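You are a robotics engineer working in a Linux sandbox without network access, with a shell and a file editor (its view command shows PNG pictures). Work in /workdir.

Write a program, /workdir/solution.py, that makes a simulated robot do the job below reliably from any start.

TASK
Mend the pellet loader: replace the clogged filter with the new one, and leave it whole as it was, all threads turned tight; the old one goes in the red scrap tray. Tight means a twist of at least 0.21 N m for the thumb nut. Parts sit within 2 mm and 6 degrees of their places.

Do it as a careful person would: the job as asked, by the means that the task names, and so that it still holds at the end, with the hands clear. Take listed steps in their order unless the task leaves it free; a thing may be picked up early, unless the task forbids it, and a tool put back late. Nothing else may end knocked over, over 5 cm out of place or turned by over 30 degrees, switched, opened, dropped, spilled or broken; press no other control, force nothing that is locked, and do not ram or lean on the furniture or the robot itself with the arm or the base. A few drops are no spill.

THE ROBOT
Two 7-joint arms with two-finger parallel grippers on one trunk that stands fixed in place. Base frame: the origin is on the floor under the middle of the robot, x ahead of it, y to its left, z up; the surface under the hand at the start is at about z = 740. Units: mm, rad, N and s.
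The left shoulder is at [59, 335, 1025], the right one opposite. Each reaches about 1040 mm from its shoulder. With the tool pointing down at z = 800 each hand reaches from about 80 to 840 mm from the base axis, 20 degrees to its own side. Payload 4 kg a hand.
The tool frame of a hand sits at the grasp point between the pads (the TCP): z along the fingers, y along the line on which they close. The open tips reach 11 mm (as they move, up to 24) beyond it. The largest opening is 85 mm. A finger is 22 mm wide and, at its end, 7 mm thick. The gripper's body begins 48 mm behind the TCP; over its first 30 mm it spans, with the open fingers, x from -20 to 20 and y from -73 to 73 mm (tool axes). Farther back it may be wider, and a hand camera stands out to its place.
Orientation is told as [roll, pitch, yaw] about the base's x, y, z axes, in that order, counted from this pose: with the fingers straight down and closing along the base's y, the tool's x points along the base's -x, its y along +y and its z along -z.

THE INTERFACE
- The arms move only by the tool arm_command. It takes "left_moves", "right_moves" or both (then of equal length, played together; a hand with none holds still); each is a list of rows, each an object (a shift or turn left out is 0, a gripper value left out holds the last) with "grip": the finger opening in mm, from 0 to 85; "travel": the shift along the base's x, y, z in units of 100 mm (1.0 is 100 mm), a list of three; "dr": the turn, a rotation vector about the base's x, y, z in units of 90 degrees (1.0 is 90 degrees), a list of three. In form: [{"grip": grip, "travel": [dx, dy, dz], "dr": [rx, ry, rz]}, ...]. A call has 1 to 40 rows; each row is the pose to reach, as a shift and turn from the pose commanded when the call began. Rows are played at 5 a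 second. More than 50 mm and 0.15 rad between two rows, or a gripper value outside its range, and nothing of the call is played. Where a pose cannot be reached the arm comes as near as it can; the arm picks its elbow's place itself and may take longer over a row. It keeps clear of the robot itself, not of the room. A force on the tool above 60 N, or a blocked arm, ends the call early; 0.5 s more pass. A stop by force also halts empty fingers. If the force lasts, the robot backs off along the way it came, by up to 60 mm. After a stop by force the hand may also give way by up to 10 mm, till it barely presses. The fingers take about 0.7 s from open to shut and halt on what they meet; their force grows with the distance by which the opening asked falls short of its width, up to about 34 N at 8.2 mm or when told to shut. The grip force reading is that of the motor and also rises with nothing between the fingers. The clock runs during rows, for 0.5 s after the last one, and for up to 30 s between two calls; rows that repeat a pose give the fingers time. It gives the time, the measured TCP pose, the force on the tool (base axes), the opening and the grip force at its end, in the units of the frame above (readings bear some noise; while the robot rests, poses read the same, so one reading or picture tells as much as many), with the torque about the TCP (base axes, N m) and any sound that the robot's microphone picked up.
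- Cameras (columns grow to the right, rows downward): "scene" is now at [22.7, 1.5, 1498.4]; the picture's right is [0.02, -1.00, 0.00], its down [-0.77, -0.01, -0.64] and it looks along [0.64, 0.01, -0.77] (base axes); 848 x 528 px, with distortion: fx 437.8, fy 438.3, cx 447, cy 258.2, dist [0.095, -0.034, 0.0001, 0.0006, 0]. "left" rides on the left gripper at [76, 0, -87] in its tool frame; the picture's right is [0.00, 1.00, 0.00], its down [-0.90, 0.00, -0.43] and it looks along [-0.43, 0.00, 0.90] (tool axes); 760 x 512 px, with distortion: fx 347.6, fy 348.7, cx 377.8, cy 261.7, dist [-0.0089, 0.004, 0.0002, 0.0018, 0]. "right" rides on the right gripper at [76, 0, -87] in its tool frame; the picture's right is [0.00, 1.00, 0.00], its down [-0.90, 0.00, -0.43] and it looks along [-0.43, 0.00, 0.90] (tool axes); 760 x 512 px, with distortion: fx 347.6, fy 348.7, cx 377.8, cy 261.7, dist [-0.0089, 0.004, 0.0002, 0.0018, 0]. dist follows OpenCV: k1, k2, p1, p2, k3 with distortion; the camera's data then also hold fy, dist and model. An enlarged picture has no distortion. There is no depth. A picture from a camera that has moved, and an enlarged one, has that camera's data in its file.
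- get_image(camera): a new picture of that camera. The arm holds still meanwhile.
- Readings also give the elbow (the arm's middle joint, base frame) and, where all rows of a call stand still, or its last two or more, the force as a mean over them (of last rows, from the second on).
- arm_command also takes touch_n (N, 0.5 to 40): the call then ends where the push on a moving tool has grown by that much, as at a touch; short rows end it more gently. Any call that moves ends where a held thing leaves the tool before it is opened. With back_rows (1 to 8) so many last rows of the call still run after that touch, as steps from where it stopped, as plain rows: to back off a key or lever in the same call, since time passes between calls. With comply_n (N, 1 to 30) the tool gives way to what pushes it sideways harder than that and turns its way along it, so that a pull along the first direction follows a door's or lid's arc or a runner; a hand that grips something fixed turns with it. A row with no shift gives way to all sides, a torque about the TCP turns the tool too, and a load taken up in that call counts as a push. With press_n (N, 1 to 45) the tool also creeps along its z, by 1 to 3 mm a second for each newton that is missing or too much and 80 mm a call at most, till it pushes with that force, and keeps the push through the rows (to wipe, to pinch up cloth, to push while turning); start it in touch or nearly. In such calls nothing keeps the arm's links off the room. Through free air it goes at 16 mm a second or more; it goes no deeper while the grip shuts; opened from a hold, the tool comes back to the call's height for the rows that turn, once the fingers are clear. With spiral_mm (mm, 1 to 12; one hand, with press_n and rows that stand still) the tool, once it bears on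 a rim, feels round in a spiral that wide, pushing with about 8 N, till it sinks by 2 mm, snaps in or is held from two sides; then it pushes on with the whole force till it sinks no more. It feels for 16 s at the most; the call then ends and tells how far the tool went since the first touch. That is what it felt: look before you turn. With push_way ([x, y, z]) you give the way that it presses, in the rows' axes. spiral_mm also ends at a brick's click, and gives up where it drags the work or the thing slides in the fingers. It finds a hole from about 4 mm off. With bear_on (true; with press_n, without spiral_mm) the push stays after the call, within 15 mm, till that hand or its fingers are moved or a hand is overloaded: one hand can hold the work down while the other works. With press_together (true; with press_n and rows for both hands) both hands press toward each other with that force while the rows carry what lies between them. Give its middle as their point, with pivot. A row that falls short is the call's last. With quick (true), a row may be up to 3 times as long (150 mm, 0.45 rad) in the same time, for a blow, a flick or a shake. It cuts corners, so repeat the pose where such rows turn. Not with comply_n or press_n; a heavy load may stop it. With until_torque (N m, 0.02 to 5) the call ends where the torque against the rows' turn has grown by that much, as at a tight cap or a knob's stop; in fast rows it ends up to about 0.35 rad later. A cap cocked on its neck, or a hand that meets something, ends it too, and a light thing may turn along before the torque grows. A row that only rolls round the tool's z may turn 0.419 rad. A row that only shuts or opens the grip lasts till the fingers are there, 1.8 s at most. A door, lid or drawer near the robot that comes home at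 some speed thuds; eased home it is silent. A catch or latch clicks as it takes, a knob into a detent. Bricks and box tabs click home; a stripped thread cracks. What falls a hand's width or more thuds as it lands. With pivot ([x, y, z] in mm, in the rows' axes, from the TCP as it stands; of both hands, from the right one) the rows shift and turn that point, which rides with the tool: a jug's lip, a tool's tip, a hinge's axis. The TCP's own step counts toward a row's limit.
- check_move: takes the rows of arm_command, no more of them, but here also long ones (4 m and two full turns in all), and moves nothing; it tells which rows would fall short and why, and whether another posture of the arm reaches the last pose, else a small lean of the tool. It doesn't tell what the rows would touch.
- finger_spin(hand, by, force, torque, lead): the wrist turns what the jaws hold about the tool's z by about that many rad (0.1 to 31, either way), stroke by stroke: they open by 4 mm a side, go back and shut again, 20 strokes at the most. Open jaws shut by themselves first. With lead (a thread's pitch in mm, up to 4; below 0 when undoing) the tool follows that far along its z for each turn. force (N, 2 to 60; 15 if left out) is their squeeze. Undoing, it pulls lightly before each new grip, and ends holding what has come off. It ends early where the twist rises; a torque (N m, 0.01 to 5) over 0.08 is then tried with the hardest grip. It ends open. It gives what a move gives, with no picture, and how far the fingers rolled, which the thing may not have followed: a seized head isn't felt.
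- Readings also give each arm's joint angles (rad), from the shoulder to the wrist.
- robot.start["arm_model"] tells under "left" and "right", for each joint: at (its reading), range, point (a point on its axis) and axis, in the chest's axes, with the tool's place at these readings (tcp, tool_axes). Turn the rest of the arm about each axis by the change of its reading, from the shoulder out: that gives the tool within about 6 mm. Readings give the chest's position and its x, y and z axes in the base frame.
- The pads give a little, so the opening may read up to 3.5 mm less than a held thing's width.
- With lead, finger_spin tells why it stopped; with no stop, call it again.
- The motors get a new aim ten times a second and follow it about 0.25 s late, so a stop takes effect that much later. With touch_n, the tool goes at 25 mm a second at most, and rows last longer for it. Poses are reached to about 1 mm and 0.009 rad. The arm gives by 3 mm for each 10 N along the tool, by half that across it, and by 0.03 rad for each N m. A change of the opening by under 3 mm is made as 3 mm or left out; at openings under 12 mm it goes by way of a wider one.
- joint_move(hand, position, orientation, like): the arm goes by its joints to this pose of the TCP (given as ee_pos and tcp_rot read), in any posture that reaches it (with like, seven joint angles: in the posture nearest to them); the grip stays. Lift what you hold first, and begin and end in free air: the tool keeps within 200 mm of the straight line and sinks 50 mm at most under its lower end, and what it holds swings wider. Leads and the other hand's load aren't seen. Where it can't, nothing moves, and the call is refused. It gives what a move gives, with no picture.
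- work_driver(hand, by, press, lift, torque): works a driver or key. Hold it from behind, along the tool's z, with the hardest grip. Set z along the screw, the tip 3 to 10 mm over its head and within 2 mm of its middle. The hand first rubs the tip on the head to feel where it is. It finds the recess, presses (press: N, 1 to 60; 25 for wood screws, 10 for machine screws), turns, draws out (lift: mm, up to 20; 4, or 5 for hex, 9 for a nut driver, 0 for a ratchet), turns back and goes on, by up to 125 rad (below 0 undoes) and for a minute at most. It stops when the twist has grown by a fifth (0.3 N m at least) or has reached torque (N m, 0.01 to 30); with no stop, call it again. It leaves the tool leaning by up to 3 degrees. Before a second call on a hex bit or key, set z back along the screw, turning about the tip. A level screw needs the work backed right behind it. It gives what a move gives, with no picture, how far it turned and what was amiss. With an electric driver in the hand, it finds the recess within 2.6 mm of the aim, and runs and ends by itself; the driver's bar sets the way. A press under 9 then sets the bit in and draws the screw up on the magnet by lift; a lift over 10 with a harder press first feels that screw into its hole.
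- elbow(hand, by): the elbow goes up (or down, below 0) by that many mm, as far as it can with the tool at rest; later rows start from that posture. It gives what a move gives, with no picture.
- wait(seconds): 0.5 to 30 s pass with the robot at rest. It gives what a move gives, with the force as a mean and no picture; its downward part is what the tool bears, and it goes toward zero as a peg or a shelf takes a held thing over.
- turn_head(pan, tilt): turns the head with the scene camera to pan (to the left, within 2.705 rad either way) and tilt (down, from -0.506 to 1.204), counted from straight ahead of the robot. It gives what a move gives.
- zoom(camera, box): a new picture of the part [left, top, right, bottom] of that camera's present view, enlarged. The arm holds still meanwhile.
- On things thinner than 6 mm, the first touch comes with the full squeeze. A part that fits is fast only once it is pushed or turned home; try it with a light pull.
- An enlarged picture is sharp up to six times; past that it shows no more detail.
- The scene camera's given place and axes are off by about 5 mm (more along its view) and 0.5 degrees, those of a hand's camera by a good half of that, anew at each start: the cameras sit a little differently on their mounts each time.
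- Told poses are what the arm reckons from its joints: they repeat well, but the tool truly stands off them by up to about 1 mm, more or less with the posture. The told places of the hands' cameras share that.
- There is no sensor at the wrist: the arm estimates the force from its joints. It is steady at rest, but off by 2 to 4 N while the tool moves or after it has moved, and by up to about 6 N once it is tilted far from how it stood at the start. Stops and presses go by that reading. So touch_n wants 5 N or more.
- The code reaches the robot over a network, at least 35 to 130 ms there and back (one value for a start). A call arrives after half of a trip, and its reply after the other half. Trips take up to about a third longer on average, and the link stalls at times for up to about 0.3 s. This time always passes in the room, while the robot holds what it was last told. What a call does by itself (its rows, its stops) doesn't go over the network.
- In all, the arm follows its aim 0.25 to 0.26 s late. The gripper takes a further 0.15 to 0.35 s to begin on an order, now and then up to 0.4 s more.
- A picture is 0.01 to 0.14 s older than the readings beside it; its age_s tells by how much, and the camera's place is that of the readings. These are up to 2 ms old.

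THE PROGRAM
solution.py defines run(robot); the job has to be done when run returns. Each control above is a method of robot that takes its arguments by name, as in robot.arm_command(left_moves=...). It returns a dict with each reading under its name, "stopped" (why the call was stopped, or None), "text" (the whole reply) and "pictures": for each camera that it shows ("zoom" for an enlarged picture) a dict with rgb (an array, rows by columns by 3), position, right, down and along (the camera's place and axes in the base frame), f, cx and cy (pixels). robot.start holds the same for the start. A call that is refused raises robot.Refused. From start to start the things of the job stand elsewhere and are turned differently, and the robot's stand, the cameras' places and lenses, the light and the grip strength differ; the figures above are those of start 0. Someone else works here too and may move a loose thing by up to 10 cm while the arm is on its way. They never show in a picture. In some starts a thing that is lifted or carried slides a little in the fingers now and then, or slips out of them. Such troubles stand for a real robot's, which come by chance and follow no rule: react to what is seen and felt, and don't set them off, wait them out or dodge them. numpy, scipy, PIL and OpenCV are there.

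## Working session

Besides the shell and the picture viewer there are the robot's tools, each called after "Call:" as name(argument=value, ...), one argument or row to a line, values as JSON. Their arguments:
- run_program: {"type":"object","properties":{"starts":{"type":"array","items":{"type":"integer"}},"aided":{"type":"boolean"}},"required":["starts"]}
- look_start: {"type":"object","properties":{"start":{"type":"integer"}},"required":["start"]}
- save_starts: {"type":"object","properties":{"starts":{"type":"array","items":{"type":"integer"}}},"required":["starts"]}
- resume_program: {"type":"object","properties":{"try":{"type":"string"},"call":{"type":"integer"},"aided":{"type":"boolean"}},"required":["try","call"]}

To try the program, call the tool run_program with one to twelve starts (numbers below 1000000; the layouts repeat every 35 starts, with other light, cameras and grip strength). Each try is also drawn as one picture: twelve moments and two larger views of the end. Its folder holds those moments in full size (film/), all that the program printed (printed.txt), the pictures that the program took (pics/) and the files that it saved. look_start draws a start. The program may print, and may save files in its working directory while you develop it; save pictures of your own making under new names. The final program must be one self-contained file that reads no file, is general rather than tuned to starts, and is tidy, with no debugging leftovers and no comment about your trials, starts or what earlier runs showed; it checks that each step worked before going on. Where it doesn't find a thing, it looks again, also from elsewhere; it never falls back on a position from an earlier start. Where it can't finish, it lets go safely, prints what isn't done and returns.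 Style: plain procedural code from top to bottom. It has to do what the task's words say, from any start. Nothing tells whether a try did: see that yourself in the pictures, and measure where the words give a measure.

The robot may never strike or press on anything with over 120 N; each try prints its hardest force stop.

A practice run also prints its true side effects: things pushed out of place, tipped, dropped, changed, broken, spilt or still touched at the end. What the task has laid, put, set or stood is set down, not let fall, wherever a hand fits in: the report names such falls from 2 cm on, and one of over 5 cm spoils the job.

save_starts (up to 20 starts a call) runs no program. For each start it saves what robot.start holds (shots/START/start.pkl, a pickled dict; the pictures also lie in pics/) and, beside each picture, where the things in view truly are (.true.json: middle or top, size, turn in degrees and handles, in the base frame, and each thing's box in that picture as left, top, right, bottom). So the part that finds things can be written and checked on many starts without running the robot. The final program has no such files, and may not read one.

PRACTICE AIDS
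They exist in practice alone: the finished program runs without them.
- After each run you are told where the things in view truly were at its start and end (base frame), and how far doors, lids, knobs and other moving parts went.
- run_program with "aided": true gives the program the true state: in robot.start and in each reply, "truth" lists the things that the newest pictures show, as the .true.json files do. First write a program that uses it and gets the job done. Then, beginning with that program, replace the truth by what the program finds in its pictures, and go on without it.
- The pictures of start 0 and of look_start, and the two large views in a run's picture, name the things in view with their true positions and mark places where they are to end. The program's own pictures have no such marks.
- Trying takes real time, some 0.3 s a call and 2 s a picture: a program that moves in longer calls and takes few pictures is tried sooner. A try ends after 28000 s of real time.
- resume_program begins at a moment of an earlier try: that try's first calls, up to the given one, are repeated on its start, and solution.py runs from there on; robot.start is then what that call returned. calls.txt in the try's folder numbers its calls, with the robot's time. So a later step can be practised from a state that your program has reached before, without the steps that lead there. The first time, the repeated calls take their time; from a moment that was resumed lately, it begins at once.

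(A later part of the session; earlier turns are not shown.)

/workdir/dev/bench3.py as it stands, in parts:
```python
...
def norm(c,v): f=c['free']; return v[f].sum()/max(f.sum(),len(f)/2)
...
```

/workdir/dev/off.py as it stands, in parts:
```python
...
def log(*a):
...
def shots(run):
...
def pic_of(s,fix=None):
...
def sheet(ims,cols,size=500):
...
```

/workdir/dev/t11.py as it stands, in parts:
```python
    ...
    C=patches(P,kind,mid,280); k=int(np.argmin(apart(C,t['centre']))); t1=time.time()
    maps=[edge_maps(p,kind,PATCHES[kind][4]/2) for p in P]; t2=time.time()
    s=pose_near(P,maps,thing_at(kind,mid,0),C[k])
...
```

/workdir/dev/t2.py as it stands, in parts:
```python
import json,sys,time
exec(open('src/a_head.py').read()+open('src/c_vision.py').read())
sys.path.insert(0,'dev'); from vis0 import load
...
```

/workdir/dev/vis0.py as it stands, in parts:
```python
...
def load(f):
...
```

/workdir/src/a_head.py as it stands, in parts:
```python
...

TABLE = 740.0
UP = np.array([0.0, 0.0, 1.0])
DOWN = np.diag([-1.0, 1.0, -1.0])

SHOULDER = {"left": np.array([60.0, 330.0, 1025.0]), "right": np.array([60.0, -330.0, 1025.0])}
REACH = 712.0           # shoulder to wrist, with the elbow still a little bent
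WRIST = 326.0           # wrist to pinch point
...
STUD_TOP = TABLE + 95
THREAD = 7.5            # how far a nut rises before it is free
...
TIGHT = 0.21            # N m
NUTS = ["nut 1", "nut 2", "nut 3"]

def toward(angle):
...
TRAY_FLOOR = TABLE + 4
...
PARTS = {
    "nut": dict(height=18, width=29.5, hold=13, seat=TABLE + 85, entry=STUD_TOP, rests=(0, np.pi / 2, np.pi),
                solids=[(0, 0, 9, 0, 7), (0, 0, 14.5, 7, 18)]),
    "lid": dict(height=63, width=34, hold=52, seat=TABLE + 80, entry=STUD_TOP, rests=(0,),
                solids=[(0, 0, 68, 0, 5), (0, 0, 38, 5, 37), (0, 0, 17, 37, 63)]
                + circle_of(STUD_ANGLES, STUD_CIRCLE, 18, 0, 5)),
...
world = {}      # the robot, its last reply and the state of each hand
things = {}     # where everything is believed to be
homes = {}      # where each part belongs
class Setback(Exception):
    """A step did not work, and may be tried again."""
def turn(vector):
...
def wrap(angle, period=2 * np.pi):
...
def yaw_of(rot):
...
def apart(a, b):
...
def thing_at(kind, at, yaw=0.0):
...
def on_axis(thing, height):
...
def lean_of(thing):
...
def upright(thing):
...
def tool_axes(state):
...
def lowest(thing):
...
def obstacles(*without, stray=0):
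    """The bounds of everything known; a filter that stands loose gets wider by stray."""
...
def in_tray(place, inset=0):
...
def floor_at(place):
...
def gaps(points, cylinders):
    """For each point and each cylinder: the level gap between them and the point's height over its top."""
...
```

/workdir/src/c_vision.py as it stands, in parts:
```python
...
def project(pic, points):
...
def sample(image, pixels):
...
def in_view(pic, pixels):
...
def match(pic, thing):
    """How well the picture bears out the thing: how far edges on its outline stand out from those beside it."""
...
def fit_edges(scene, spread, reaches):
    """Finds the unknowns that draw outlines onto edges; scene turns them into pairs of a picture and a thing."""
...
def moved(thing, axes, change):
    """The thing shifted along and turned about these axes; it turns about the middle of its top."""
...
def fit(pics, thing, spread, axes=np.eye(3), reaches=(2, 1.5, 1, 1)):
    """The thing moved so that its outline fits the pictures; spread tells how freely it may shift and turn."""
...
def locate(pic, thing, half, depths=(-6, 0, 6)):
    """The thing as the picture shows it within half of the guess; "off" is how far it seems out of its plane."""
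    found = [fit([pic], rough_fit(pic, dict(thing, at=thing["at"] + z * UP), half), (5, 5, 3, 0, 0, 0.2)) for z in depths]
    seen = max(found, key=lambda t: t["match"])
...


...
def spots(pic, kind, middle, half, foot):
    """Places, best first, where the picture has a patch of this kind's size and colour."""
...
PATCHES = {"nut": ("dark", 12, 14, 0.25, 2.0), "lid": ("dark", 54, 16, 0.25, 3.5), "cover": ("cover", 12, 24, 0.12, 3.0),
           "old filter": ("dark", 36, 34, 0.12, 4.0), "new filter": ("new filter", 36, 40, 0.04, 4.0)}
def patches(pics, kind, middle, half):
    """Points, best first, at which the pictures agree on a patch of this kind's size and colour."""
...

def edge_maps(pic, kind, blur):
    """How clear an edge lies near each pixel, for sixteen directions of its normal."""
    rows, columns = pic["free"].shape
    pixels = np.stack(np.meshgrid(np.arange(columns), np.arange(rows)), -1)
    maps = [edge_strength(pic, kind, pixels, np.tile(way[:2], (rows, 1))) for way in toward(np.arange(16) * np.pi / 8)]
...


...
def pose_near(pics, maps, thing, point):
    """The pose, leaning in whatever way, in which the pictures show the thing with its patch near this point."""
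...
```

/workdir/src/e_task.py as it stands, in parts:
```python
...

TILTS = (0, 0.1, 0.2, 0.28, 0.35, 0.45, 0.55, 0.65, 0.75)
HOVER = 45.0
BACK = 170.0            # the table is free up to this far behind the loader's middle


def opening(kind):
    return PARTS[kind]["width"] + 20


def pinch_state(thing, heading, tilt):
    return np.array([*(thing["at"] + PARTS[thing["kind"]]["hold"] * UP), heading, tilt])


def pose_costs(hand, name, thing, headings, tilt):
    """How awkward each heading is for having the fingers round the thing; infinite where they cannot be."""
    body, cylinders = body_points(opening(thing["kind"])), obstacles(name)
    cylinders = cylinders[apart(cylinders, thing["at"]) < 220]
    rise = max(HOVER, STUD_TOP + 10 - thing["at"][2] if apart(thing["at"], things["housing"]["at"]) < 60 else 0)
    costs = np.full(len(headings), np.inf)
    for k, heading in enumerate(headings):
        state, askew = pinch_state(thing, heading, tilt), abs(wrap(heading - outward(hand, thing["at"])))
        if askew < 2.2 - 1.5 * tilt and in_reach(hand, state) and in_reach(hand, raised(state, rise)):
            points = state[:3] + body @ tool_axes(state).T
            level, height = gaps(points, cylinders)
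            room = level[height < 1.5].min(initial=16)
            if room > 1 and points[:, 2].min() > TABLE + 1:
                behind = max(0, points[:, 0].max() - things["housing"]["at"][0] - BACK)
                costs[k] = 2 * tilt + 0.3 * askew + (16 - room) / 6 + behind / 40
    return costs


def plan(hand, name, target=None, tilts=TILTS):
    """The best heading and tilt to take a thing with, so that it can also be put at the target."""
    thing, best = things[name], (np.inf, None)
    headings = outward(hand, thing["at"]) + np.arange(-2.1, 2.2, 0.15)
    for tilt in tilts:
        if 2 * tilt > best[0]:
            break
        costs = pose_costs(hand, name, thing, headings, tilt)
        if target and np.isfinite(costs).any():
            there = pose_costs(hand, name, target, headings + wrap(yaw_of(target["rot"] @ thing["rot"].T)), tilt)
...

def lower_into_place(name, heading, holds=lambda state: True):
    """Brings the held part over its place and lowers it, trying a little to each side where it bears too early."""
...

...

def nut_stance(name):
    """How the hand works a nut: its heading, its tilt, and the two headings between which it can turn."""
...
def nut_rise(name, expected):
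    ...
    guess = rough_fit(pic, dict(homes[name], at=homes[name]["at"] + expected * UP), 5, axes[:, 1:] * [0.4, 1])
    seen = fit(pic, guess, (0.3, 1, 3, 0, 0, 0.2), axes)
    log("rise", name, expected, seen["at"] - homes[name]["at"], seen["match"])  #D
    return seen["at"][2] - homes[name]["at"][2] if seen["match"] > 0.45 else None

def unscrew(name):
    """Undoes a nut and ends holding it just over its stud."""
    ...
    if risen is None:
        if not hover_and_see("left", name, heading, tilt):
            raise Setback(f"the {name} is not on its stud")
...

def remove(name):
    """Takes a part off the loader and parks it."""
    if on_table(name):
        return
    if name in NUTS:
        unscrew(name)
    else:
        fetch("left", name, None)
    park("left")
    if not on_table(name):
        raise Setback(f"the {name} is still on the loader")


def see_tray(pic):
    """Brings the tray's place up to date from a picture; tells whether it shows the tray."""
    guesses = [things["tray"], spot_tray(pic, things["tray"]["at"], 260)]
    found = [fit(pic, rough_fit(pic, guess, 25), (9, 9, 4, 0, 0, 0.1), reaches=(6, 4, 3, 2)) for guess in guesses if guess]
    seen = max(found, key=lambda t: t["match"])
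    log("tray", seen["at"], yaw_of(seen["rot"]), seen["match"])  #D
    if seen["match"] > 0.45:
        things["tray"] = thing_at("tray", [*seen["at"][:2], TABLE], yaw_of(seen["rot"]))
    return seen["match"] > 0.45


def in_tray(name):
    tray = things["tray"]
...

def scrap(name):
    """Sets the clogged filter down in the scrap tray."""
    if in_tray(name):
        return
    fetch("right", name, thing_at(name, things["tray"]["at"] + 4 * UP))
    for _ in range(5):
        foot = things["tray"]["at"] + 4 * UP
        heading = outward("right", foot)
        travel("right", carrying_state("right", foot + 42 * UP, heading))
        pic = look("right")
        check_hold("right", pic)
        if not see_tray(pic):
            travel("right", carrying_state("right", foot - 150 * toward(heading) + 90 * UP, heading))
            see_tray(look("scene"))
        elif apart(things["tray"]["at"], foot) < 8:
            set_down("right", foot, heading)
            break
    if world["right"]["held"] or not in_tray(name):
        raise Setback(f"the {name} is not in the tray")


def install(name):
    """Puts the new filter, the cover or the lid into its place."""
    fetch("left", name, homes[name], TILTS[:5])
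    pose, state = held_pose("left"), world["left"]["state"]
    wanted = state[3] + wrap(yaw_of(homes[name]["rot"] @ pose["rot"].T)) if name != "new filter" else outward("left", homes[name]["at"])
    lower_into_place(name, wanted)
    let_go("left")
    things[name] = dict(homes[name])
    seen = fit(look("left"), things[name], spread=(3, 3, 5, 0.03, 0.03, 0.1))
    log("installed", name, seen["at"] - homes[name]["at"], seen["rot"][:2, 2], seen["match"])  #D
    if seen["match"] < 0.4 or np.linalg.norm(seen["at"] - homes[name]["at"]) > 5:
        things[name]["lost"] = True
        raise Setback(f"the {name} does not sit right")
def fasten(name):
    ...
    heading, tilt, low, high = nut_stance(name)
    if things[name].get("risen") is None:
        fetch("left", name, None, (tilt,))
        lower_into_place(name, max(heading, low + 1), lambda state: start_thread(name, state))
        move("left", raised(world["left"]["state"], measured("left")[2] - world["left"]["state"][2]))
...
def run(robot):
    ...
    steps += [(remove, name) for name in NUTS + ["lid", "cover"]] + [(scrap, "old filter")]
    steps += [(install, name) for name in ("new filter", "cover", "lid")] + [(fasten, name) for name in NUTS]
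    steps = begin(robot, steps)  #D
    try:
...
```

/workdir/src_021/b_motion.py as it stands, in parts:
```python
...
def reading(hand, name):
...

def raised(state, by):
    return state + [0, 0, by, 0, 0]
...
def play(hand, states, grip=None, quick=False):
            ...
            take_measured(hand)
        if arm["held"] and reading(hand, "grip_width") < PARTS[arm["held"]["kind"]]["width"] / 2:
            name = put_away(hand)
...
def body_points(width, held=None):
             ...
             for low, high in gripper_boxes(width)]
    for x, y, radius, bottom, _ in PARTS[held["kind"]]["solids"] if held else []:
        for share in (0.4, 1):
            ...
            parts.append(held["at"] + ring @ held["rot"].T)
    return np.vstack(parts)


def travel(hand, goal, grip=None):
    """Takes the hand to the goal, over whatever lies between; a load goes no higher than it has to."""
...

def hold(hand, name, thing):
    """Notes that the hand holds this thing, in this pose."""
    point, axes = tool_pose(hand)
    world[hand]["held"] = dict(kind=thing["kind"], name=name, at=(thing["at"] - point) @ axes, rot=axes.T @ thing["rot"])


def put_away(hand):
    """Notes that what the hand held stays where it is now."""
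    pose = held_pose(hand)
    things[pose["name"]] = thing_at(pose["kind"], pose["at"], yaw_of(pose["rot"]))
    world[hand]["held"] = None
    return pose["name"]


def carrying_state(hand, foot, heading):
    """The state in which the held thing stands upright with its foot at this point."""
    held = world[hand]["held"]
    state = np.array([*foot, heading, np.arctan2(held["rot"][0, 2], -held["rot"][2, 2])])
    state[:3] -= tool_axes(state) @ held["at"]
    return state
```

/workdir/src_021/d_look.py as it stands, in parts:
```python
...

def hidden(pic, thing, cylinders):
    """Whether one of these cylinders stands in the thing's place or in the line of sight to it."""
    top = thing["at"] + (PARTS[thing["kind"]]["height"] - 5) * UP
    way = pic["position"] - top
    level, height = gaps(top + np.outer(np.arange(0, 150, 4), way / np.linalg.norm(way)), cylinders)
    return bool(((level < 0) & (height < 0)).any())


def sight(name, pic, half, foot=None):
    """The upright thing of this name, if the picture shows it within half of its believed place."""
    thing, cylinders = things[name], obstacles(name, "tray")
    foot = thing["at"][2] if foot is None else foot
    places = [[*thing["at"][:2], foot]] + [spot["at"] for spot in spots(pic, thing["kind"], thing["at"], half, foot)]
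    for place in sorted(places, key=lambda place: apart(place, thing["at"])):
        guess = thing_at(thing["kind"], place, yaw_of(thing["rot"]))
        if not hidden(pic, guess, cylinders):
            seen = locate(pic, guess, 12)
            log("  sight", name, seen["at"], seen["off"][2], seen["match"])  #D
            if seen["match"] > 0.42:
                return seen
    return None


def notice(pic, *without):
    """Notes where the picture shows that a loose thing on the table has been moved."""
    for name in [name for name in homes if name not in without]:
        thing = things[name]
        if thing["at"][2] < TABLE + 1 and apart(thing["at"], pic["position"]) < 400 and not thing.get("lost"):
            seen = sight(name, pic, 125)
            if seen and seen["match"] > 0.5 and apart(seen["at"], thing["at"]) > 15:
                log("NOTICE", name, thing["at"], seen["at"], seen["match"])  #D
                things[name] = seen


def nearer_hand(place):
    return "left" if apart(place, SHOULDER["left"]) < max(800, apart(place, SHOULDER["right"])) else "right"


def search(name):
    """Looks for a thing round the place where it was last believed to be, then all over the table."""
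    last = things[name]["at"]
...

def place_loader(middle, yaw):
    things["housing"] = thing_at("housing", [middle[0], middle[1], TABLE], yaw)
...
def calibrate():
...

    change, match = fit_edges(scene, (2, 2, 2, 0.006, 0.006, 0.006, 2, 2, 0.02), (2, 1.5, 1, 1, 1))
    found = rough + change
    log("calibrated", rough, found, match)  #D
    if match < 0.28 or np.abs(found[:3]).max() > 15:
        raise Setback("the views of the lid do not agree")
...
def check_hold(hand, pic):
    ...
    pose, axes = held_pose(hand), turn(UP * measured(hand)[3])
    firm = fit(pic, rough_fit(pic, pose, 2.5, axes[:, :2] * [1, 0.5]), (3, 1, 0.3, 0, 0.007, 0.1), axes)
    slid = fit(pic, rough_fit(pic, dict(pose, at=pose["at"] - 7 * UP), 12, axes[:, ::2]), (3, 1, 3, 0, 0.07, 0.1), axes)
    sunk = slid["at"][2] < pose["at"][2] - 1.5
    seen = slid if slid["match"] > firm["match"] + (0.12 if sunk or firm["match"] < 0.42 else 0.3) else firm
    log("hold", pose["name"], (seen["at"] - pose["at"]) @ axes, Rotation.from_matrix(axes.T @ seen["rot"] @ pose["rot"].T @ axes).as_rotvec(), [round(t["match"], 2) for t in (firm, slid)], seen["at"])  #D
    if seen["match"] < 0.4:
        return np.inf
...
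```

```bash
cd /workdir && python3 - <<'E'
def sub(s,a,b,n=1):
    assert s.count(a)>=1,a
    return s.replace(a,b)
def cut(s,a,b,new):
    i=s.index(a); j=s.index(b,i) if b else len(s); return s[:i]+new+s[j:]
s=open('src/a_head.py').read()
s=sub(s,"REACH = 712.0 ","UPPER_ARM, FOREARM = 421.0, 314.0\nREACH = 712.0 ")
s=sub(s,'NUTS = ["nut 1"','SEEN = 0.38             # least match of an outline that counts as the thing\nNUTS = ["nut 1"')
open('src/a_head.py','w').write(s)

s=open('src/b_motion.py').read()
s=sub(s,'''def raised(state, by):''','''def handy(hand, state):
    """Whether the state is in reach with the joints of the wrist well within their ranges."""
    if not in_reach(hand, state):
        return False
    way = state[:3] - WRIST * tool_axes(state)[:, 2] - SHOULDER[hand]
    length, side = np.linalg.norm(way), toward(np.arctan2(way[0], -way[1]))
    forearm = turn(side * np.arccos((FOREARM ** 2 + length ** 2 - UPPER_ARM ** 2) / (2 * FOREARM * length))) @ way / length
    first, bend, last = Rotation.from_matrix([np.cross(side, forearm), side, forearm] @ tool_axes(state)).as_euler("ZYZ")
    return abs(first) < 1.9 and 0.45 < bend < 1.9 and abs(wrap(last + np.pi)) < 2.5


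def raised(state, by):''')
s=sub(s,'''< PARTS[arm["held"]["kind"]]["width"] / 2:''','''< arm["held"]["width"] / 2:''')
s=cut(s,'''    for x, y, radius, bottom, _ in PARTS[held''','''    return np.vstack(parts)''','''    for x, y, radius, bottom, top in PARTS[held["kind"]]["solids"] if held else []:
        for share, z in ((0.4, bottom), (1, bottom), (1, top)):
            points = [x, y, z] + share * radius * toward(np.radians(np.arange(0, 360, 15)))
            parts.append(held["at"] + points @ held["rot"].T)
''')
s=sub(s,'''def travel(hand, goal, grip=None):''','''def room_round(state, body, cylinders):
    """The level gap, up to 16 mm, that the hand's body leaves to these cylinders; below zero where it does not fit."""
    points = state[:3] + body @ tool_axes(state).T
    level, height = gaps(points, cylinders[apart(cylinders, state) < 350])
    return level[height < 1.5].min(initial=16) if points[:, 2].min() > TABLE + 0.5 else -1


def travel(hand, goal, grip=None):''')
s=cut(s,'def hold(hand',None,'''def hold(hand, name, thing):
    """Notes that the hand holds this thing, in this pose."""
    point, axes = tool_pose(hand)
    world[hand]["held"] = dict(kind=thing["kind"], name=name, at=(thing["at"] - point) @ axes, rot=axes.T @ thing["rot"],
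                               width=reading(hand, "grip_width"))


def put_away(hand):
    """Notes that what the hand held stays where it is now."""
    pose = held_pose(hand)
    things[pose["name"]] = thing_at(pose["kind"], pose["at"], yaw_of(pose["rot"])) if upright(pose) else pose
    world[hand]["held"] = None
    return pose["name"]


def upright_tilt(held):
    return np.arctan2(held["rot"][0, 2], -held["rot"][2, 2])


def carrying_state(hand, foot, heading):
    """The state in which the held thing stands upright with its foot at this point."""
    held = world[hand]["held"]
    state = np.array([*foot, heading, upright_tilt(held)])
    state[:3] -= tool_axes(state) @ held["at"]
    return state
''')
open('src/b_motion.py','w').write(s)

s=open('src/d_look.py').read()
s=cut(s,'def hidden(','def place_loader','''def hidden(pic, thing, cylinders):
    """Whether one of these cylinders stands in the thing's place or in the line of sight to it."""
    top = on_axis(thing, PARTS[thing["kind"]]["height"] - 5)
    way = pic["position"] - top
    level, height = gaps(top + np.outer(np.arange(0, 150, 4), way / np.linalg.norm(way)), cylinders)
    return bool(((level < 0) & (height < 0)).any())


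def sight(name, pic, half):
    """The thing of this name, if the picture shows it within half of its believed place."""
    thing = things[name]
    others = spots(pic, thing["kind"], thing["at"], half, thing["at"][2]) if upright(thing) else []
    guesses = [thing] + [dict(thing, at=spot["at"]) for spot in others if not hidden(pic, spot, obstacles(name))]
    for guess in sorted(guesses, key=lambda guess: apart(guess["at"], thing["at"])):
        seen = locate(pic, guess, 12)
        log("  sight", name, seen["at"], seen["off"][2], seen["match"])  #D
        if seen["match"] > SEEN:
            return seen
    return None


def notice(pic, *without):
    """Notes where the picture shows that a thing standing on the table has been moved."""
    for name in [name for name in homes if name not in without]:
        thing = things[name]
        if thing["at"][2] < TABLE + 1 and apart(thing["at"], pic["position"]) < 400 and not thing.get("lost"):
            seen = sight(name, pic, 125)
            if seen and seen["match"] > SEEN + 0.1 and apart(seen["at"], thing["at"]) > 15:
                log("NOTICE", name, thing["at"], seen["at"], seen["match"])  #D
                things[name] = seen


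def nearer_hand(place):
    return "left" if apart(place, SHOULDER["left"]) < max(850, apart(place, SHOULDER["right"])) else "right"


def patch_of(thing):
    return on_axis(thing, PATCHES[thing["kind"]][1])


def search(name):
    """Looks for a thing from four sides, round the place where it was last believed to be, then all over the table."""
    thing, loader = things[name], things["housing"]["at"]
    others = np.array([patch_of(things[other]) for other in homes if other != name and not things[other].get("lost")])
    farther = [loader + [x, y, 0] for x in (-240, 20) for y in (-340, 0, 340)]
    for place in [patch_of(thing)] + sorted(farther, key=lambda place: apart(place, thing["at"])):
        hand = nearer_hand(place)
        around = place + np.array([(-120, 0, 0), (0, 100, 0), (70, 0, 0), (0, -100, 0)]) @ turn(UP * outward(hand, place)).T
        pics = [view(hand, np.minimum(point, loader + [BACK, np.inf, 0])) for point in around]
        maps = [edge_maps(pic, thing["kind"]) for pic in pics]
        points = [p for p in patches(pics, thing["kind"], place, 270) if np.linalg.norm(others - p, axis=1).min() > 22]
        for point in points[:4]:
            seen = pose_near(pics, maps, thing, point)
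            log("SEARCH", name, point, on_axis(seen, PARTS[seen["kind"]]["height"] / 2), np.degrees(lean_of(seen)), seen["match"])  #D
            if seen["match"] > SEEN and np.linalg.norm(others - patch_of(seen), axis=1).min() > 18:
                things[name] = seen
                return
    raise Setback(f"the {name} is nowhere to be seen")


def whereabouts(name):
    if things[name].get("lost"):
        search(name)
    return things[name]


''')
s=sub(s,"> 0.36:","> SEEN - 0.08:")
s=sub(s,'''    change, match = fit_edges(scene, (2, 2, 2, 0.006, 0.006, 0.006, 2, 2, 0.02), (2, 1.5, 1, 1, 1))
    found = rough + change
    log("calibrated", rough, found, match)  #D
    if match < 0.28 or''','''    change = fit_edges(scene, (2, 2, 2, 0.006, 0.006, 0.006, 2, 2, 0.02), (2, 1.5, 1, 1, 1))
    found, agreement = rough + change, np.mean([match(*pair) for pair in scene(change)])
    log("calibrated", rough, found, agreement)  #D
    if agreement < SEEN - 0.12 or''')
s=sub(s,"firm = fit(pic,","firm = fit([pic],"); s=sub(s,"slid = fit(pic,","slid = fit([pic],")
s=sub(s,'firm["match"] < 0.42','firm["match"] < SEEN'); s=sub(s,'seen["match"] < 0.4:','seen["match"] < SEEN:')
open('src/d_look.py','w').write(s)

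s=open('src/c_vision.py').read()
s=sub(s,"def edge_maps(pic, kind, blur):","def edge_maps(pic, kind):")
s=sub(s,"    rows, columns = pic[\"free\"].shape\n","    (rows, columns), blur = pic[\"free\"].shape, PATCHES[kind][4] / 2\n")
open('src/c_vision.py','w').write(s)

s=open('src/e_task.py').read()
s=cut(s,'TILTS = (0,','def lower_into_place','''TILTS = (0, 0.1, 0.2, 0.28, 0.35, 0.45, 0.55, 0.65, 0.75)
LEAST_TILT, MOST_TILT = -0.6, 1.05
HOVER = 45.0

# A grip is a heading, a tilt, the height of the pinch point on the thing's axis, and the thing's width there.


def opening(width):
    return min(width + 20, 85)


def usual_grip(thing, heading, tilt):
    return heading, tilt, PARTS[thing["kind"]]["hold"], PARTS[thing["kind"]]["width"]


def pinch_state(thing, heading, tilt, height=None):
    x, y, z = on_axis(thing, height or PARTS[thing["kind"]]["hold"])
    return np.array([x, y, max(z, floor_at(thing["at"]) + 1 + 7 * np.cos(tilt) + 11 * abs(np.sin(tilt))), heading, tilt])


def grip_cost(hand, thing, grip, body, cylinders):
    """How awkward it is to have the fingers round the thing in this way; infinite where they cannot be."""
    state, loader = pinch_state(thing, *grip[:3]), things["housing"]["at"]
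    rise = max(HOVER, STUD_TOP + 10 - lowest(thing) if apart(state, loader) < 60 else 0)
    room = room_round(state, body, cylinders) if in_reach(hand, state) and in_reach(hand, raised(state, rise)) else 0
    if room < 1:
        return np.inf
    behind = max(0, (state[0] + body @ tool_axes(state)[0]).max() - loader[0] - BACK)
    return 2 * abs(grip[1]) + 0.3 * abs(wrap(grip[0] - outward(hand, state))) + (16 - room) / 6 + behind / 40


def plan(hand, name, target=None, tilts=TILTS):
    """The best grip for an upright thing, with which it can also be put at the target."""
    thing, best = things[name], (np.inf, None)
    body, cylinders = body_points(opening(PARTS[thing["kind"]]["width"])), obstacles(name)

    def costs_at(pose, headings, tilt):
        return np.array([grip_cost(hand, pose, usual_grip(pose, heading, tilt), body, cylinders)
                         if abs(wrap(heading - outward(hand, pose["at"]))) < 2.2 - 1.5 * tilt else np.inf for heading in headings])

    headings = outward(hand, thing["at"]) + np.arange(-2.1, 2.2, 0.15)
    for tilt in tilts:
        if 2 * tilt > best[0]:
            break
        costs = costs_at(thing, headings, tilt)
        if target and np.isfinite(costs).any():
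            there = costs_at(target, headings + wrap(yaw_of(target["rot"] @ thing["rot"].T)), tilt)
            costs += there if thing["kind"] in ("lid", "cover") else there.min()
        if costs.min() < best[0]:
            best = (costs.min(), usual_grip(thing, headings[np.argmin(costs)], tilt))
    return best[1]


def setting_tilt(held, tilt):
    """The tilt at which a held thing is set down as nearly upright as it can rest, and how far it then leans."""
    if abs(held["rot"][1, 2]) > 0.7:
        return tilt, np.pi / 2
    for lean in PARTS[held["kind"]]["rests"]:
        for wanted in wrap(upright_tilt(held) + np.array([-lean, lean])):
            if LEAST_TILT - 0.2 < wanted < MOST_TILT + 0.2:
                return np.clip(wanted, LEAST_TILT, MOST_TILT), lean
    return np.clip(upright_tilt(held), LEAST_TILT, MOST_TILT), np.pi


def righting_plan(hand, name, thing):
    """The best grip for a thing that lies in any way, and how far it will lean once it has been set down again."""
    kind, axis, lean = thing["kind"], thing["rot"][:, 2], lean_of(thing)
    height, width = (10, 56) if kind == "cover" and lean > 0.8 else (PARTS[kind]["hold"], PARTS[kind]["width"])
    by_knob, out = kind in ("lid", "cover") and width < 40, outward(hand, thing["at"])
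    cylinders, bodies, best = obstacles(name), {}, (np.inf, None, np.inf)
    for heading in out + wrap(np.arctan2(axis[1], axis[0]) - out + np.arange(24) * np.pi / 12):
        for tilt in np.arange(LEAST_TILT, MOST_TILT, 0.1):
            held = dict(thing, rot=tool_axes([0, 0, 0, heading, tilt]).T @ thing["rot"])
            if abs(held["rot"][1, 2]) < 0.11 and not (by_knob and abs(upright_tilt(held)) > 0.76):
                grip = (heading, tilt, height, width)
            elif abs(held["rot"][1, 2]) > 0.98 and kind not in ("lid", "cover"):
                grip = (heading, tilt, PARTS[kind]["height"] / 2, PARTS[kind]["height"])
            else:
                continue
            last_tilt, left = setting_tilt(held, tilt)
            cost = 4 * left + 5 * abs(abs(wrap(upright_tilt(held) - last_tilt)) - left) * (grip[3] == width)
            if cost + 2 * abs(tilt) < best[0] and handy(hand, pinch_state(thing, *grip[:3])):
                if grip[3] not in bodies:
                    bodies[grip[3]] = body_points(opening(grip[3]))
                cost += grip_cost(hand, thing, grip, bodies[grip[3]], cylinders)
                best = min(best, (cost, grip, left), key=lambda option: option[0])
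    return best[1:]


def hover_and_see(hand, name, grip):
    """Goes over a thing and looks at it; tells whether it is where it was believed to be."""
    thing = things[name]
    use(hand)
    travel(hand, raised(pinch_state(thing, *grip[:3]), HOVER), opening(grip[3]))
    pic = look(hand)
    notice(pic, name)
    seen = sight(name, pic, 30)
    if seen is None:
        things[name] = dict(thing, lost=True)
        return False
    log("seen", name, seen["at"], yaw_of(seen["rot"]), seen["match"])  #D
    if hand == "right" and thing["at"][2] > TABLE + 5:
        # The thing's place is known from the left camera, so this tells how the right one sits.
        world[hand]["fix"][:3] += np.array([pic["right"], pic["down"], pic["along"]]) @ (thing["at"] - seen["at"] - seen["off"])
        return True
    things[name] = seen
    return apart(seen["at"], thing["at"]) < 12


def take(hand, name, grip):
    """Tries to grip a thing, which is looked at twice on the way; tells whether the hand holds it."""
    if not hover_and_see(hand, name, grip):
        return False
    thing, state = things[name], pinch_state(things[name], *grip[:3])
    play(hand, [raised(state, HOVER - 5)] + line(raised(state, HOVER - 5), state, 15) + [state])
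    seen = locate(look(hand), thing, 6, (-3, 0, 3))
    log("between", name, seen["at"] - thing["at"], measured(hand) - state, seen["off"][2], seen["match"])  #D
    if measured(hand)[2] < state[2] + 3 and (seen["match"] > SEEN and apart(seen["at"], thing["at"]) < 6 or not upright(thing)):
        set_grip(hand, 0)
        if abs(reading(hand, "grip_width") - grip[3]) < 4:
            hold(hand, name, thing)
            world[hand]["held"]["at"][1] -= (on_axis(thing, grip[2]) - tool_pose(hand)[0]) @ tool_pose(hand)[1][:, 1]
            return True
        log("TEXT width", reading(hand, "grip_width"), grip)  #D
        set_grip(hand, opening(grip[3]))
    move(hand, raised(state, HOVER), 25)
    things[name] = dict(thing, lost=True)
    return False


def let_go(hand):
    """Takes the load off the held thing, opens and draws up."""
    state, width = world[hand]["state"].copy(), world[hand]["held"]["width"]
    state[2] = measured(hand)[2] - 0.5
    move(hand, state)
    put_away(hand)
    set_grip(hand, opening(width))
    move(hand, raised(state, HOVER), 25)


def free_places(hand, near):
    """Free places on the table for the held thing that are well within reach, those near a point first."""
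    held, loader = world[hand]["held"], things["housing"]["at"]
    radius = max(np.hypot(x, y) + r for x, y, r, _, _ in PARTS[held["kind"]]["solids"])
    x, y = np.meshgrid(np.arange(-300, BACK - 80 - radius, 10), np.arange(-400, 450, 10))
    places = loader + np.column_stack([x.ravel(), y.ravel(), 0 * x.ravel()])
    level, height = gaps(places, obstacles(held["name"]))
    room = (level - radius - np.where(height < -32, 65, 45)).min(1)
    for blocked in world["blocked"]:
        room = np.minimum(room, apart(places, blocked) - 2 * radius - 50)
    beyond = np.maximum(np.abs(apart(places, SHOULDER["left"]) - 510) - 170, apart(places, SHOULDER[hand]) - 760)
    order = np.argsort(apart(places, near) + 20 * np.maximum(-room, 0) + 20 * np.maximum(beyond, 0))
    return places[np.r_[order[:10], order[10:800:10]]]


def parking_state(hand, near):
    """The state in which the hand sets its load down on a free place: upright, or so that it can be righted next."""
    held = world[hand]["held"]
    tilt, lean = setting_tilt(held, near[4])
    body, cylinders = body_points(opening(held["width"])), obstacles(held["name"])
    for place in free_places(hand, near):
        out = outward(hand, place)
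        wanted = 0 if held["kind"] == "nut" else np.clip(wrap(near[3] - out), -1.5, 1.5)
        for askew in sorted(wanted + np.arange(-4, 4, 0.25), key=lambda askew: abs(askew - wanted)):
            state = np.array([*place, out + askew, tilt])
            pose = dict(held, at=tool_axes(state) @ held["at"], rot=tool_axes(state) @ held["rot"])
            state[:3] -= [*on_axis(pose, PARTS[held["kind"]]["height"] / 2)[:2], lowest(pose)]
            pose["at"] = pose["at"] + state[:3]
            if abs(askew) < 2.1 and handy(hand, state) and handy(hand, raised(state, HOVER)) \\
                    and room_round(raised(state, 5), body, cylinders) > 10 \\
                    and (lean == 0 or righting_plan("left", held["name"], pose)[1] < lean):
                return state
    raise Setback(f"there is no free place for the {held['name']}")


def set_down(hand, state):
    """Lowers the held thing to this state and on till it bears, and lets go."""
    name = world[hand]["held"]["name"]
    for depth in range(4, 24, 4):
        play(hand, line(world[hand]["state"], raised(state, 8), 15) * (depth == 4)
             + line(raised(state, 12 - depth), raised(state, -depth), 5))
        if measured(hand)[2] > state[2] - depth + 1.8:
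            break
    log("set down", held_pose(hand)["at"], lowest(held_pose(hand)), np.degrees(lean_of(held_pose(hand))))  #D
    if measured(hand)[2] > state[2] + 14:
        world["blocked"].append(state)
        raise Setback(f"something is under the {name}")
    let_go(hand)
    things[name]["at"][2] += floor_at(state[:3]) - lowest(things[name])
    things[name] = sight(name, look(hand), 30) or dict(things[name], lost=True)


def park(hand):
    """Sets the held thing down on a free place nearby."""
    start, name = world[hand]["state"], world[hand]["held"]["name"]
    state = parking_state(hand, start)
    for _ in range(4):
        travel(hand, raised(state, 36))
        pic = look(hand)
        check_hold(hand, pic)
        notice(pic, name)
        last, state = state, parking_state(hand, start)
        if np.linalg.norm((state - last) * [1, 1, 0, 50, 50]) < 22:
            return set_down(hand, state)
    raise Setback(f"there is no free place for the {name}")


def fetch(hand, name, target=None, tilts=TILTS):
    """Takes a thing so that it can be put at the target; if need be it is first stood up or brought nearer."""
    for _ in range(10):
        thing = whereabouts(name)
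        grip = plan(hand, name, target, tilts) if upright(thing) else None
        if grip:
            if take(hand, name, grip):
                return
            continue
        helper, grip = "left", righting_plan("left", name, thing)[0]
        if grip is None:
            helper, grip = "right", righting_plan("right", name, thing)[0]
        log("RIGHTING", name, helper, grip)  #D
        if grip is None:
            things[name]["lost"] = True
            raise Setback(f"there is no way to get the fingers round the {name}")
        if take(helper, name, grip):
            park(helper)
            things[name]["lost"] = True
    raise Setback(f"the {name} could not be gripped")


''')
s=sub(s,"seen = fit(pic, guess, (0.3,","seen = fit([pic], guess, (0.3,")
s=sub(s,'if seen["match"] > 0.45 else None','if seen["match"] > SEEN else None')
s=sub(s,'hover_and_see("left", name, heading, tilt)','hover_and_see("left", name, usual_grip(things[name], heading, tilt))')
s=sub(s,'''def nut_stance(name):''','''def on_stud(name):
    """Whether a nut is on its stud; if it has just been found there, notes how far over its seat it stands."""
    lost, nut = things[name].get("lost"), whereabouts(name)
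    over = nut["at"] - homes[name]["at"]
    there = upright(nut) and np.hypot(*over[:2]) < 5 and -4 < over[2] < 13
    if there and lost:
        nut["risen"] = np.clip(over[2], 0, THREAD)
    return there


def nut_stance(name):''')
s=cut(s,'def remove(name):','def see_tray','''def remove(name):
    """Takes a part off the loader and parks it."""
    if name in NUTS and on_stud(name):
        unscrew(name)
    else:
        fetch("left", name)
    park("left")
    if not upright(whereabouts(name)) or things[name]["at"][2] > TABLE + 5:
        raise Setback(f"the {name} does not stand on the table")


''')
s=sub(s,"found = [fit(pic, rough_fit","found = [fit([pic], rough_fit")
s=sub(s,'''if seen["match"] > 0.45:
        things["tray"]''','''if seen["match"] > SEEN:
        things["tray"]''')
s=sub(s,'return seen["match"] > 0.45','return seen["match"] > SEEN')
s=cut(s,'def in_tray(name):','def install','''def scrap(name):
    """Sets the clogged filter down in the scrap tray."""
    fetch("right", name, thing_at(name, [*things["tray"]["at"][:2], TRAY_FLOOR]))
    for _ in range(5):
        foot = np.array([*things["tray"]["at"][:2], TRAY_FLOOR])
        heading = outward("right", foot)
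        travel("right", carrying_state("right", foot + 42 * UP, heading))
        pic = look("right")
        check_hold("right", pic)
        if not see_tray(pic):
            travel("right", carrying_state("right", foot - 150 * toward(heading) + 90 * UP, heading))
            see_tray(look("scene"))
        elif apart(things["tray"]["at"], foot) < 8:
            set_down("right", carrying_state("right", foot, heading))
            break
    if world["right"]["held"] or not scrapped(name):
        raise Setback(f"the {name} is not in the tray")


def scrapped(name):
    """Looks whether the clogged filter is in the tray."""
    pic = view("right", things["tray"]["at"])
    see_tray(pic)
    things[name] = sight(name, pic, 125) or dict(things[name], lost=True)
    return in_tray(patch_of(whereabouts(name)), 20) and lowest(things[name]) < TRAY_FLOOR + 4


def check_scrap(name):
    if not scrapped(name):
        scrap(name)


''')
s=sub(s,'''fit(look("left"), things[name], spread=''','''fit([look("left")], things[name], ''')
s=sub(s,'''if seen["match"] < 0.4 or np.linalg''','''if seen["match"] < SEEN or np.linalg''')
s=cut(s,'''    if things[name].get("risen") is None:
        fetch("left", name, None, (tilt,))''','''        lower_into_place(name, max(heading''','''    if not on_stud(name):
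        fetch("left", name, None, (tilt,))
    elif things[name]["risen"] > THREAD - 1:
        unscrew(name)
    if world["left"]["held"]:
''')
s=sub(s,"steps += [(install, name) for name in (\"new filter\", \"cover\", \"lid\")] + [(fasten, name) for name in NUTS]","steps += [(install, name) for name in (\"new filter\", \"cover\", \"lid\")] + [(fasten, name) for name in NUTS]\n    steps += [(check_scrap, \"old filter\")]")
open('src/e_task.py','w').write(s)
s=open('src/a_head.py').read()
s=sub(s,"TABLE = 740.0\n","TABLE = 740.0\nBACK = 170.0            # the table is free up to this far behind the loader's middle\n")
open('src/a_head.py','w').write(s)
E
sed -i 's/edge_maps(p,kind,PATCHES\[kind\]\[4\]\/2)/edge_maps(p,kind)/' dev/t11.py; python3 dev/t11.py
```

```text
46 nut 3 rank 1 [556. 184. 748.] | true [556.0, 185.0, 749.0] 180 | found [554.01 185.47 749.  ] 180 0.60 t 0.7 3.7 2.0
46 new filter 4 rank 14 [644.  -4. 892.] | true [647.0, -51.0, 768.0] 90 | found [646.09 -47.06 768.  ] 90 0.59 t 1.1 2.7 2.5
47 lid 4 rank 2 [683. 155. 868.] | true [695.0, 153.0, 864.0] 12 | found [708.44 144.74 771.5 ] 0 0.07 t 0.8 4.5 8.4
49 nut 3 rank 2 [541.  21. 748.] | true [544.0, 19.0, 749.0] 180 | found [543.07  19.76 744.26] 0 0.45 t 0.7 2.9 1.9
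49 cover 4 rank 0 [655. 196. 764.] | true [655.0, 194.0, 757.0] 137 | found [653.67 194.98 758.1 ] 137 0.82 t 0.7 2.0 2.4
50 lid 4 rank 1 [610. 104. 876.] | true [628.0, 102.0, 868.0] 23 | found [622.01 104.18 851.62] 23 0.05 t 0.7 3.9 7.2
53 new filter 4 rank 2 [500.  90. 788.] | true [500.0, 91.0, 768.0] 90 | found [500.35  90.74 768.  ] 90 0.77 t 0.8 2.1 2.2
56 nut 4 rank 0 [706.  59. 748.] | true [706.0, 57.0, 755.0] 90 | found [707.56  57.68 754.5 ] 90 0.38 t 0.7 3.9 2.5
59 nut 4 rank 1 [543.  87. 748.] | true [543.0, 88.0, 755.0] 90 | found [542.34  88.55 754.5 ] 90 0.56 t 0.8 3.5 2.5
59 lid 4 rank 2 [594. 104. 836.] | true [612.0, 93.0, 828.0] 39 | found [598.89  90.91 821.35] 35 0.09 t 0.6 3.4 6.1
50 nut 3 rank 1 [547. 161. 748.] | true [553.0, 162.0, 749.0] 180 | found [552.21 161.17 749.  ] 180 0.38 t 0.5 2.5 1.7
48 nut 3 rank 1 [662. 103. 876.] | true [575.0, 209.0, 749.0] 180 | found [661.87  96.36 870.21] 0 0.20 t 0.5 2.5 2.1
52 old filter 4 rank 0 [742. -70. 748.] | true [736.0, -78.0, 780.0] 0 | found [735.13 -75.46 780.  ] 0 0.60 t 0.6 3.3 1.8
54 new filter 4 rank 0 [514. -45. 748.] | true [541.0, -29.0, 776.0] 0 | found [540.55 -30.45 776.  ] 0 0.69 t 0.7 1.7 1.7
```

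```bash
cd /workdir && python3 dev/t11.py "lid,new filter" -v | cut -c1-260 | grep -v "^    pose.*0\.0[0-9]* \(True\|False\)"
```

```text
patches [[617.0, -181.0, 780.0, 0.45], [593.0, -52.0, 764.0, 0.22], [527.0, -211.0, 780.0, 0.2], [509.0, -121.0, 772.0, 0.19], [587.0, -292.0, 764.0, 0.16]]
    pose [647.91 -33.36 765.19] 1.529378754375035 735.7271341341899 0.35325766 0.36936406609583183 True
    pose [646.11 -47.07 766.76] 1.5273318701962242 737.2180808810831 0.31895986 0.5852310621041408 True
    pose [647.92 -37.93 766.12] 1.609261870999704 736.753454347856 0.31257284 0.3026374697966794 True
    pose [647.37 -44.43 766.53] 1.5818427703490618 738.1327151970308 0.2729979 0.30314093069682785 True
    pose [630.08 -20.14 884.71] 1.5845023990538918 856.2161452822111 0.17389585 0.12594511433552377 True
    pose [633.86 -17.53 870.55] 1.5435616346670946 841.5771826550513 0.1649583 0.10481285848724309 True
    pose [630.09 -26.7  886.06] 1.5301414699030258 856.6243293964302 0.15795031 0.13690400891404114 True
46 new filter 4 rank 14 [644.  -4. 892.] | true [647.0, -51.0, 768.0] 90 | found [646.09 -47.06 768.  ] 90 0.59 t 0.7 1.6 1.7
patches [[731.0, 308.0, 748.0, 1.06], [581.0, 38.0, 748.0, 1.03], [683.0, 155.0, 868.0, 0.88], [644.0, 278.0, 748.0, 0.87], [581.0, 194.0, 812.0, 0.76]]
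47 lid 4 rank 2 [683. 155. 868.] | true [695.0, 153.0, 864.0] 12 | found [708.44 144.74 771.5 ] 0 0.07 t 0.6 3.3 6.6
patches [[733.0, 197.0, 748.0, 1.1], [610.0, 104.0, 876.0, 1.0], [553.0, 161.0, 748.0, 0.77], [529.0, 209.0, 748.0, 0.7], [655.0, 101.0, 796.0, 0.55]]
    pose [622.01 104.18 851.62] 0.4061036578876801 790.8753077697879 0.3761379359757541 0.12113149352697869 False
50 lid 4 rank 1 [610. 104. 876.] | true [628.0, 102.0, 868.0] 23 | found [622.01 104.18 851.62] 23 0.05 t 0.6 3.2 6.2
patches [[455.0, 99.0, 756.0, 0.18], [533.0, 105.0, 764.0, 0.15], [500.0, 90.0, 788.0, 0.14], [521.0, 201.0, 764.0, 0.12], [467.0, 204.0, 764.0, 0.11]]
    pose [500.28  89.56 767.81] 1.5500251422090316 739.0677043142147 0.6190437 0.7622313677665987 True
    pose [501.06  89.6  768.65] 1.5881687330996084 740.02742290775 0.6109279 0.6484489359407344 True
    pose [500.35  89.65 767.69] 1.5520763042359587 739.0213369225771 0.4896196 0.765539986424919 True
    pose [501.07  89.52 768.78] 1.5870896090344024 740.1980530279264 0.4695962 0.6446985405668728 True
    pose [501.09  90.74 771.35] 1.5553346756554285 742.7982642021117 0.49313295 0.614630831783765 True
    pose [500.35  90.74 769.32] 1.5536733432248955 740.7097001633415 0.423939 0.7701896086304924 True
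    pose [501.02  91.63 782.49] 1.4435181851903534 750.1447695767844 0.410919 0.33110519177310305 True
    pose [501.23  89.72 768.75] 1.580957181593732 740.390304650209 0.39875165 0.6231428766368932 True
    pose [499.54  83.22 768.94] 1.447781343868371 736.7388993094507 0.38849056 0.4358926120298031 True
    pose [503.19  96.1  769.99] 1.5927481252489013 741.205989332945 0.36028954 0.29878832408360073 True
    pose [500.88  90.74 768.39] 1.5185013018828404 738.5427150036307 0.35789222 0.7636548369336758 True
    pose [500.31  90.88 769.41] 1.5557077229725755 740.8719983358612 0.352918 0.7669856913768462 True
53 new filter 4 rank 2 [500.  90. 788.] | true [500.0, 91.0, 768.0] 90 | found [500.35  90.74 768.  ] 90 0.77 t 0.7 1.5 1.6
patches [[711.0, 149.0, 748.0, 0.94], [588.0, -115.0, 748.0, 0.89], [594.0, 104.0, 836.0, 0.88], [486.0, -64.0, 812.0, 0.8], [648.0, -10.0, 748.0, 0.76]]
    pose [598.89  90.91 821.35] 0.6076850773252087 739.7605984878785 0.4282633549168159 0.1596001476058277 False
    pose [593.79  95.52 821.61] 0.7714094352802005 731.3152431711691 0.41347143580244283 0.13889260947329896 False
    pose [602.9   91.63 817.49] 0.7634871113644335 727.1819070265301 0.40323623269694153 0.14040081740650545 False
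    pose [598.96  92.76 816.  ] 0.6019578986064736 735.2162353018585 0.39298590999182687 0.15085415229352556 False
    pose [596.91  88.26 824.52] 0.5914018284769067 749.5704812468697 0.36283002463638714 0.10817636432057916 False
59 lid 4 rank 2 [594. 104. 836.] | true [612.0, 93.0, 828.0] 39 | found [598.89  90.91 821.35] 35 0.09 t 0.6 3.1 5.9
patches [[514.0, -45.0, 748.0, 0.37], [433.0, -3.0, 748.0, 0.24], [439.0, 111.0, 748.0, 0.21], [490.0, -9.0, 796.0, 0.2], [751.0, -213.0, 748.0, 0.19]]
    pose [540.3  -30.64 778.94] 0.014936737143359672 742.5219648974729 0.49635422 0.6887257140557639 True
    pose [517.22 -42.48 778.14] 1.878872344553912 740.5387268621819 0.45875216 0.17260495 False
    pose [518.13 -29.61 769.57] 1.706728611999863 736.9541376538559 0.4440025 0.18600596369379926 True
    pose [517.25 -44.13 776.88] 1.846478243759242 740.1374759500711 0.36246264 0.18452294 False
    pose [509.93 -45.46 747.22] 0.6806021716453399 701.6215809871921 0.6077087 0.3411959 False
    pose [507.8  -45.81 738.35] 0.7134927942131729 692.8035752665769 0.5604341 0.3427681 False
    pose [508.93 -45.13 746.  ] 1.9771578765460318 706.0550242833941 0.5026877 0.39529586 False
    pose [531.72 -38.89 780.98] 0.38004576886972535 737.1647036578371 0.48485598 0.631103368573178 False
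    pose [535.48 -34.21 752.31] 0.016606068122255662 715.8539764783611 0.46744996 0.21782610681917858 False
    pose [524.38 -38.79 784.3 ] 0.6100766400781847 738.7484319594685 0.46435088 0.6214181160440251 False
    pose [536.04 -34.89 777.36] 0.18359966216229145 736.8566209859299 0.4636987 0.465884958695298 True
    pose [524.92 -35.17 761.59] 0.3660909076256783 717.9489687628635 0.45930716 0.26375905778642256 False
54 new filter 4 rank 0 [514. -45. 748.] | true [541.0, -29.0, 776.0] 0 | found [540.55 -30.45 776.  ] 0 0.69 t 0.7 1.4 1.5
```

View /workdir/pics/m.png

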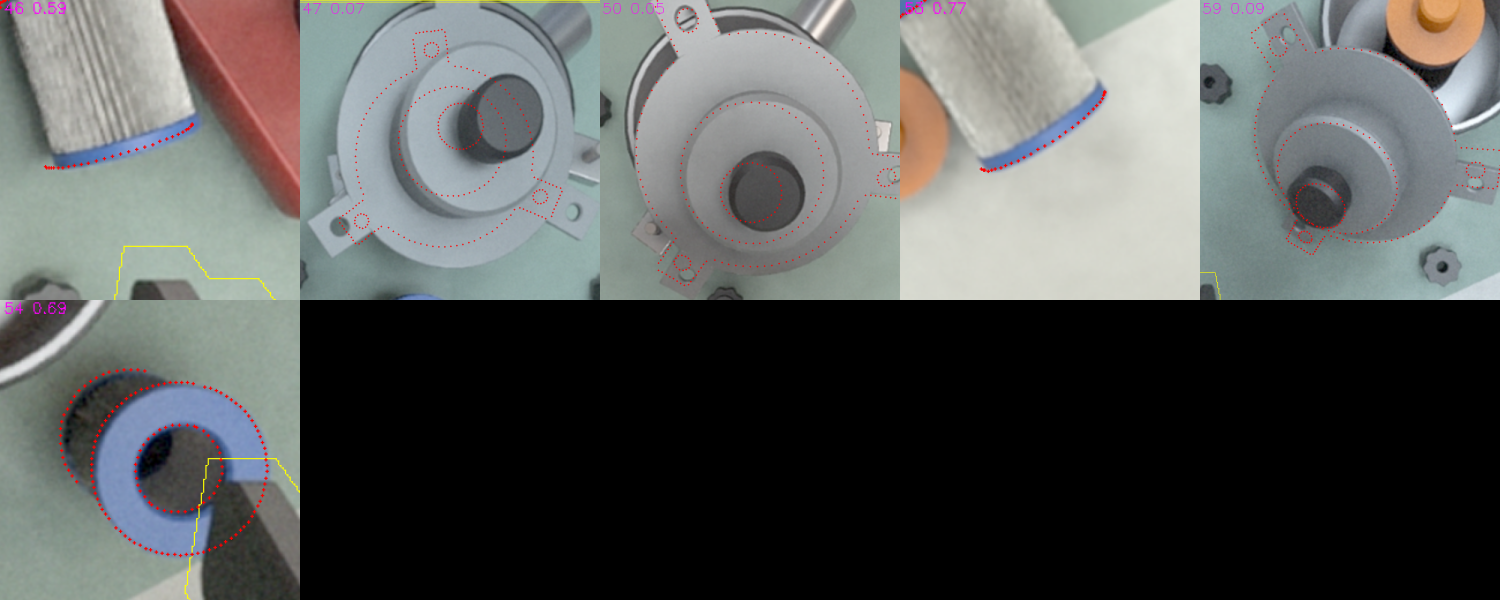

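```bash
cd /workdir && cat > dev/t12.py <<'E'
exec(open('/workdir/dev/off.py').read())
O=pickle.load(open('/workdir/dev/bench2.pkl','rb')); ims=[]
for kind,R,Z in (('lid',46,70),('cover',32,34),('old filter',34,78),('nut',18,22)):
    A=[c for c in O if c['kind']==kind and c['pos'] and c['new']>.55 and not c['held']][::2][:40]
    rs=np.arange(2,R,.5); zs=np.arange(-2,Z,.5); acc=np.zeros((2,len(zs),len(rs))); cnt=acc+1e-9
    for c in A:
        p=pic_of(shots(c['run'])[c['i']]); at=c['seen']['at']+c['seen']['off']+c['err2']; e=p['position']-at; a0=np.arctan2(e[1],e[0])
        for side in (0,1):
          for a in a0+np.pi*side+np.linspace(-1.3,1.3,9):
            d=toward(a); P=at+rs[None,:,None]*d+zs[:,None,None]*UP; u=project(p,P); t=project(p,P+.1*np.cross(UP,d))-u; n=t[...,::-1]*[-1,1]/np.linalg.norm(t,axis=-1,keepdims=True)
            st=np.abs((sample(p['log'],u-n)-sample(p['log'],u+n)).mean(2)); f=in_view(p,u); acc[side]+=np.minimum(st,.25)*f; cnt[side]+=f
    m=acc/cnt
    for side in (0,1):
        im=cv2.applyColorMap((np.clip(m[side]/.22,0,1)*255).astype('u1'),cv2.COLORMAP_INFERNO)[::-1,:,::-1]; k=int(600/len(zs)); im=cv2.resize(im,None,fx=k,fy=k,interpolation=cv2.INTER_NEAREST)
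        for r in range(10,R,10): cv2.line(im,(int((r-2)*2*k+k/2),0),(int((r-2)*2*k+k/2),999),(0,255,0),1)
        for z in range(0,Z,10): y=im.shape[0]-int((z+2)*2*k+k/2); cv2.line(im,(0,y),(999,y),(0,255,0),1)
        W=np.zeros((600,560,3),'u1'); W[:im.shape[0],:im.shape[1]]=im[:,:560]; ims.append(W)
sheet(ims,4,400)
E
python3 dev/t12.py
```

```text
(no output)
```

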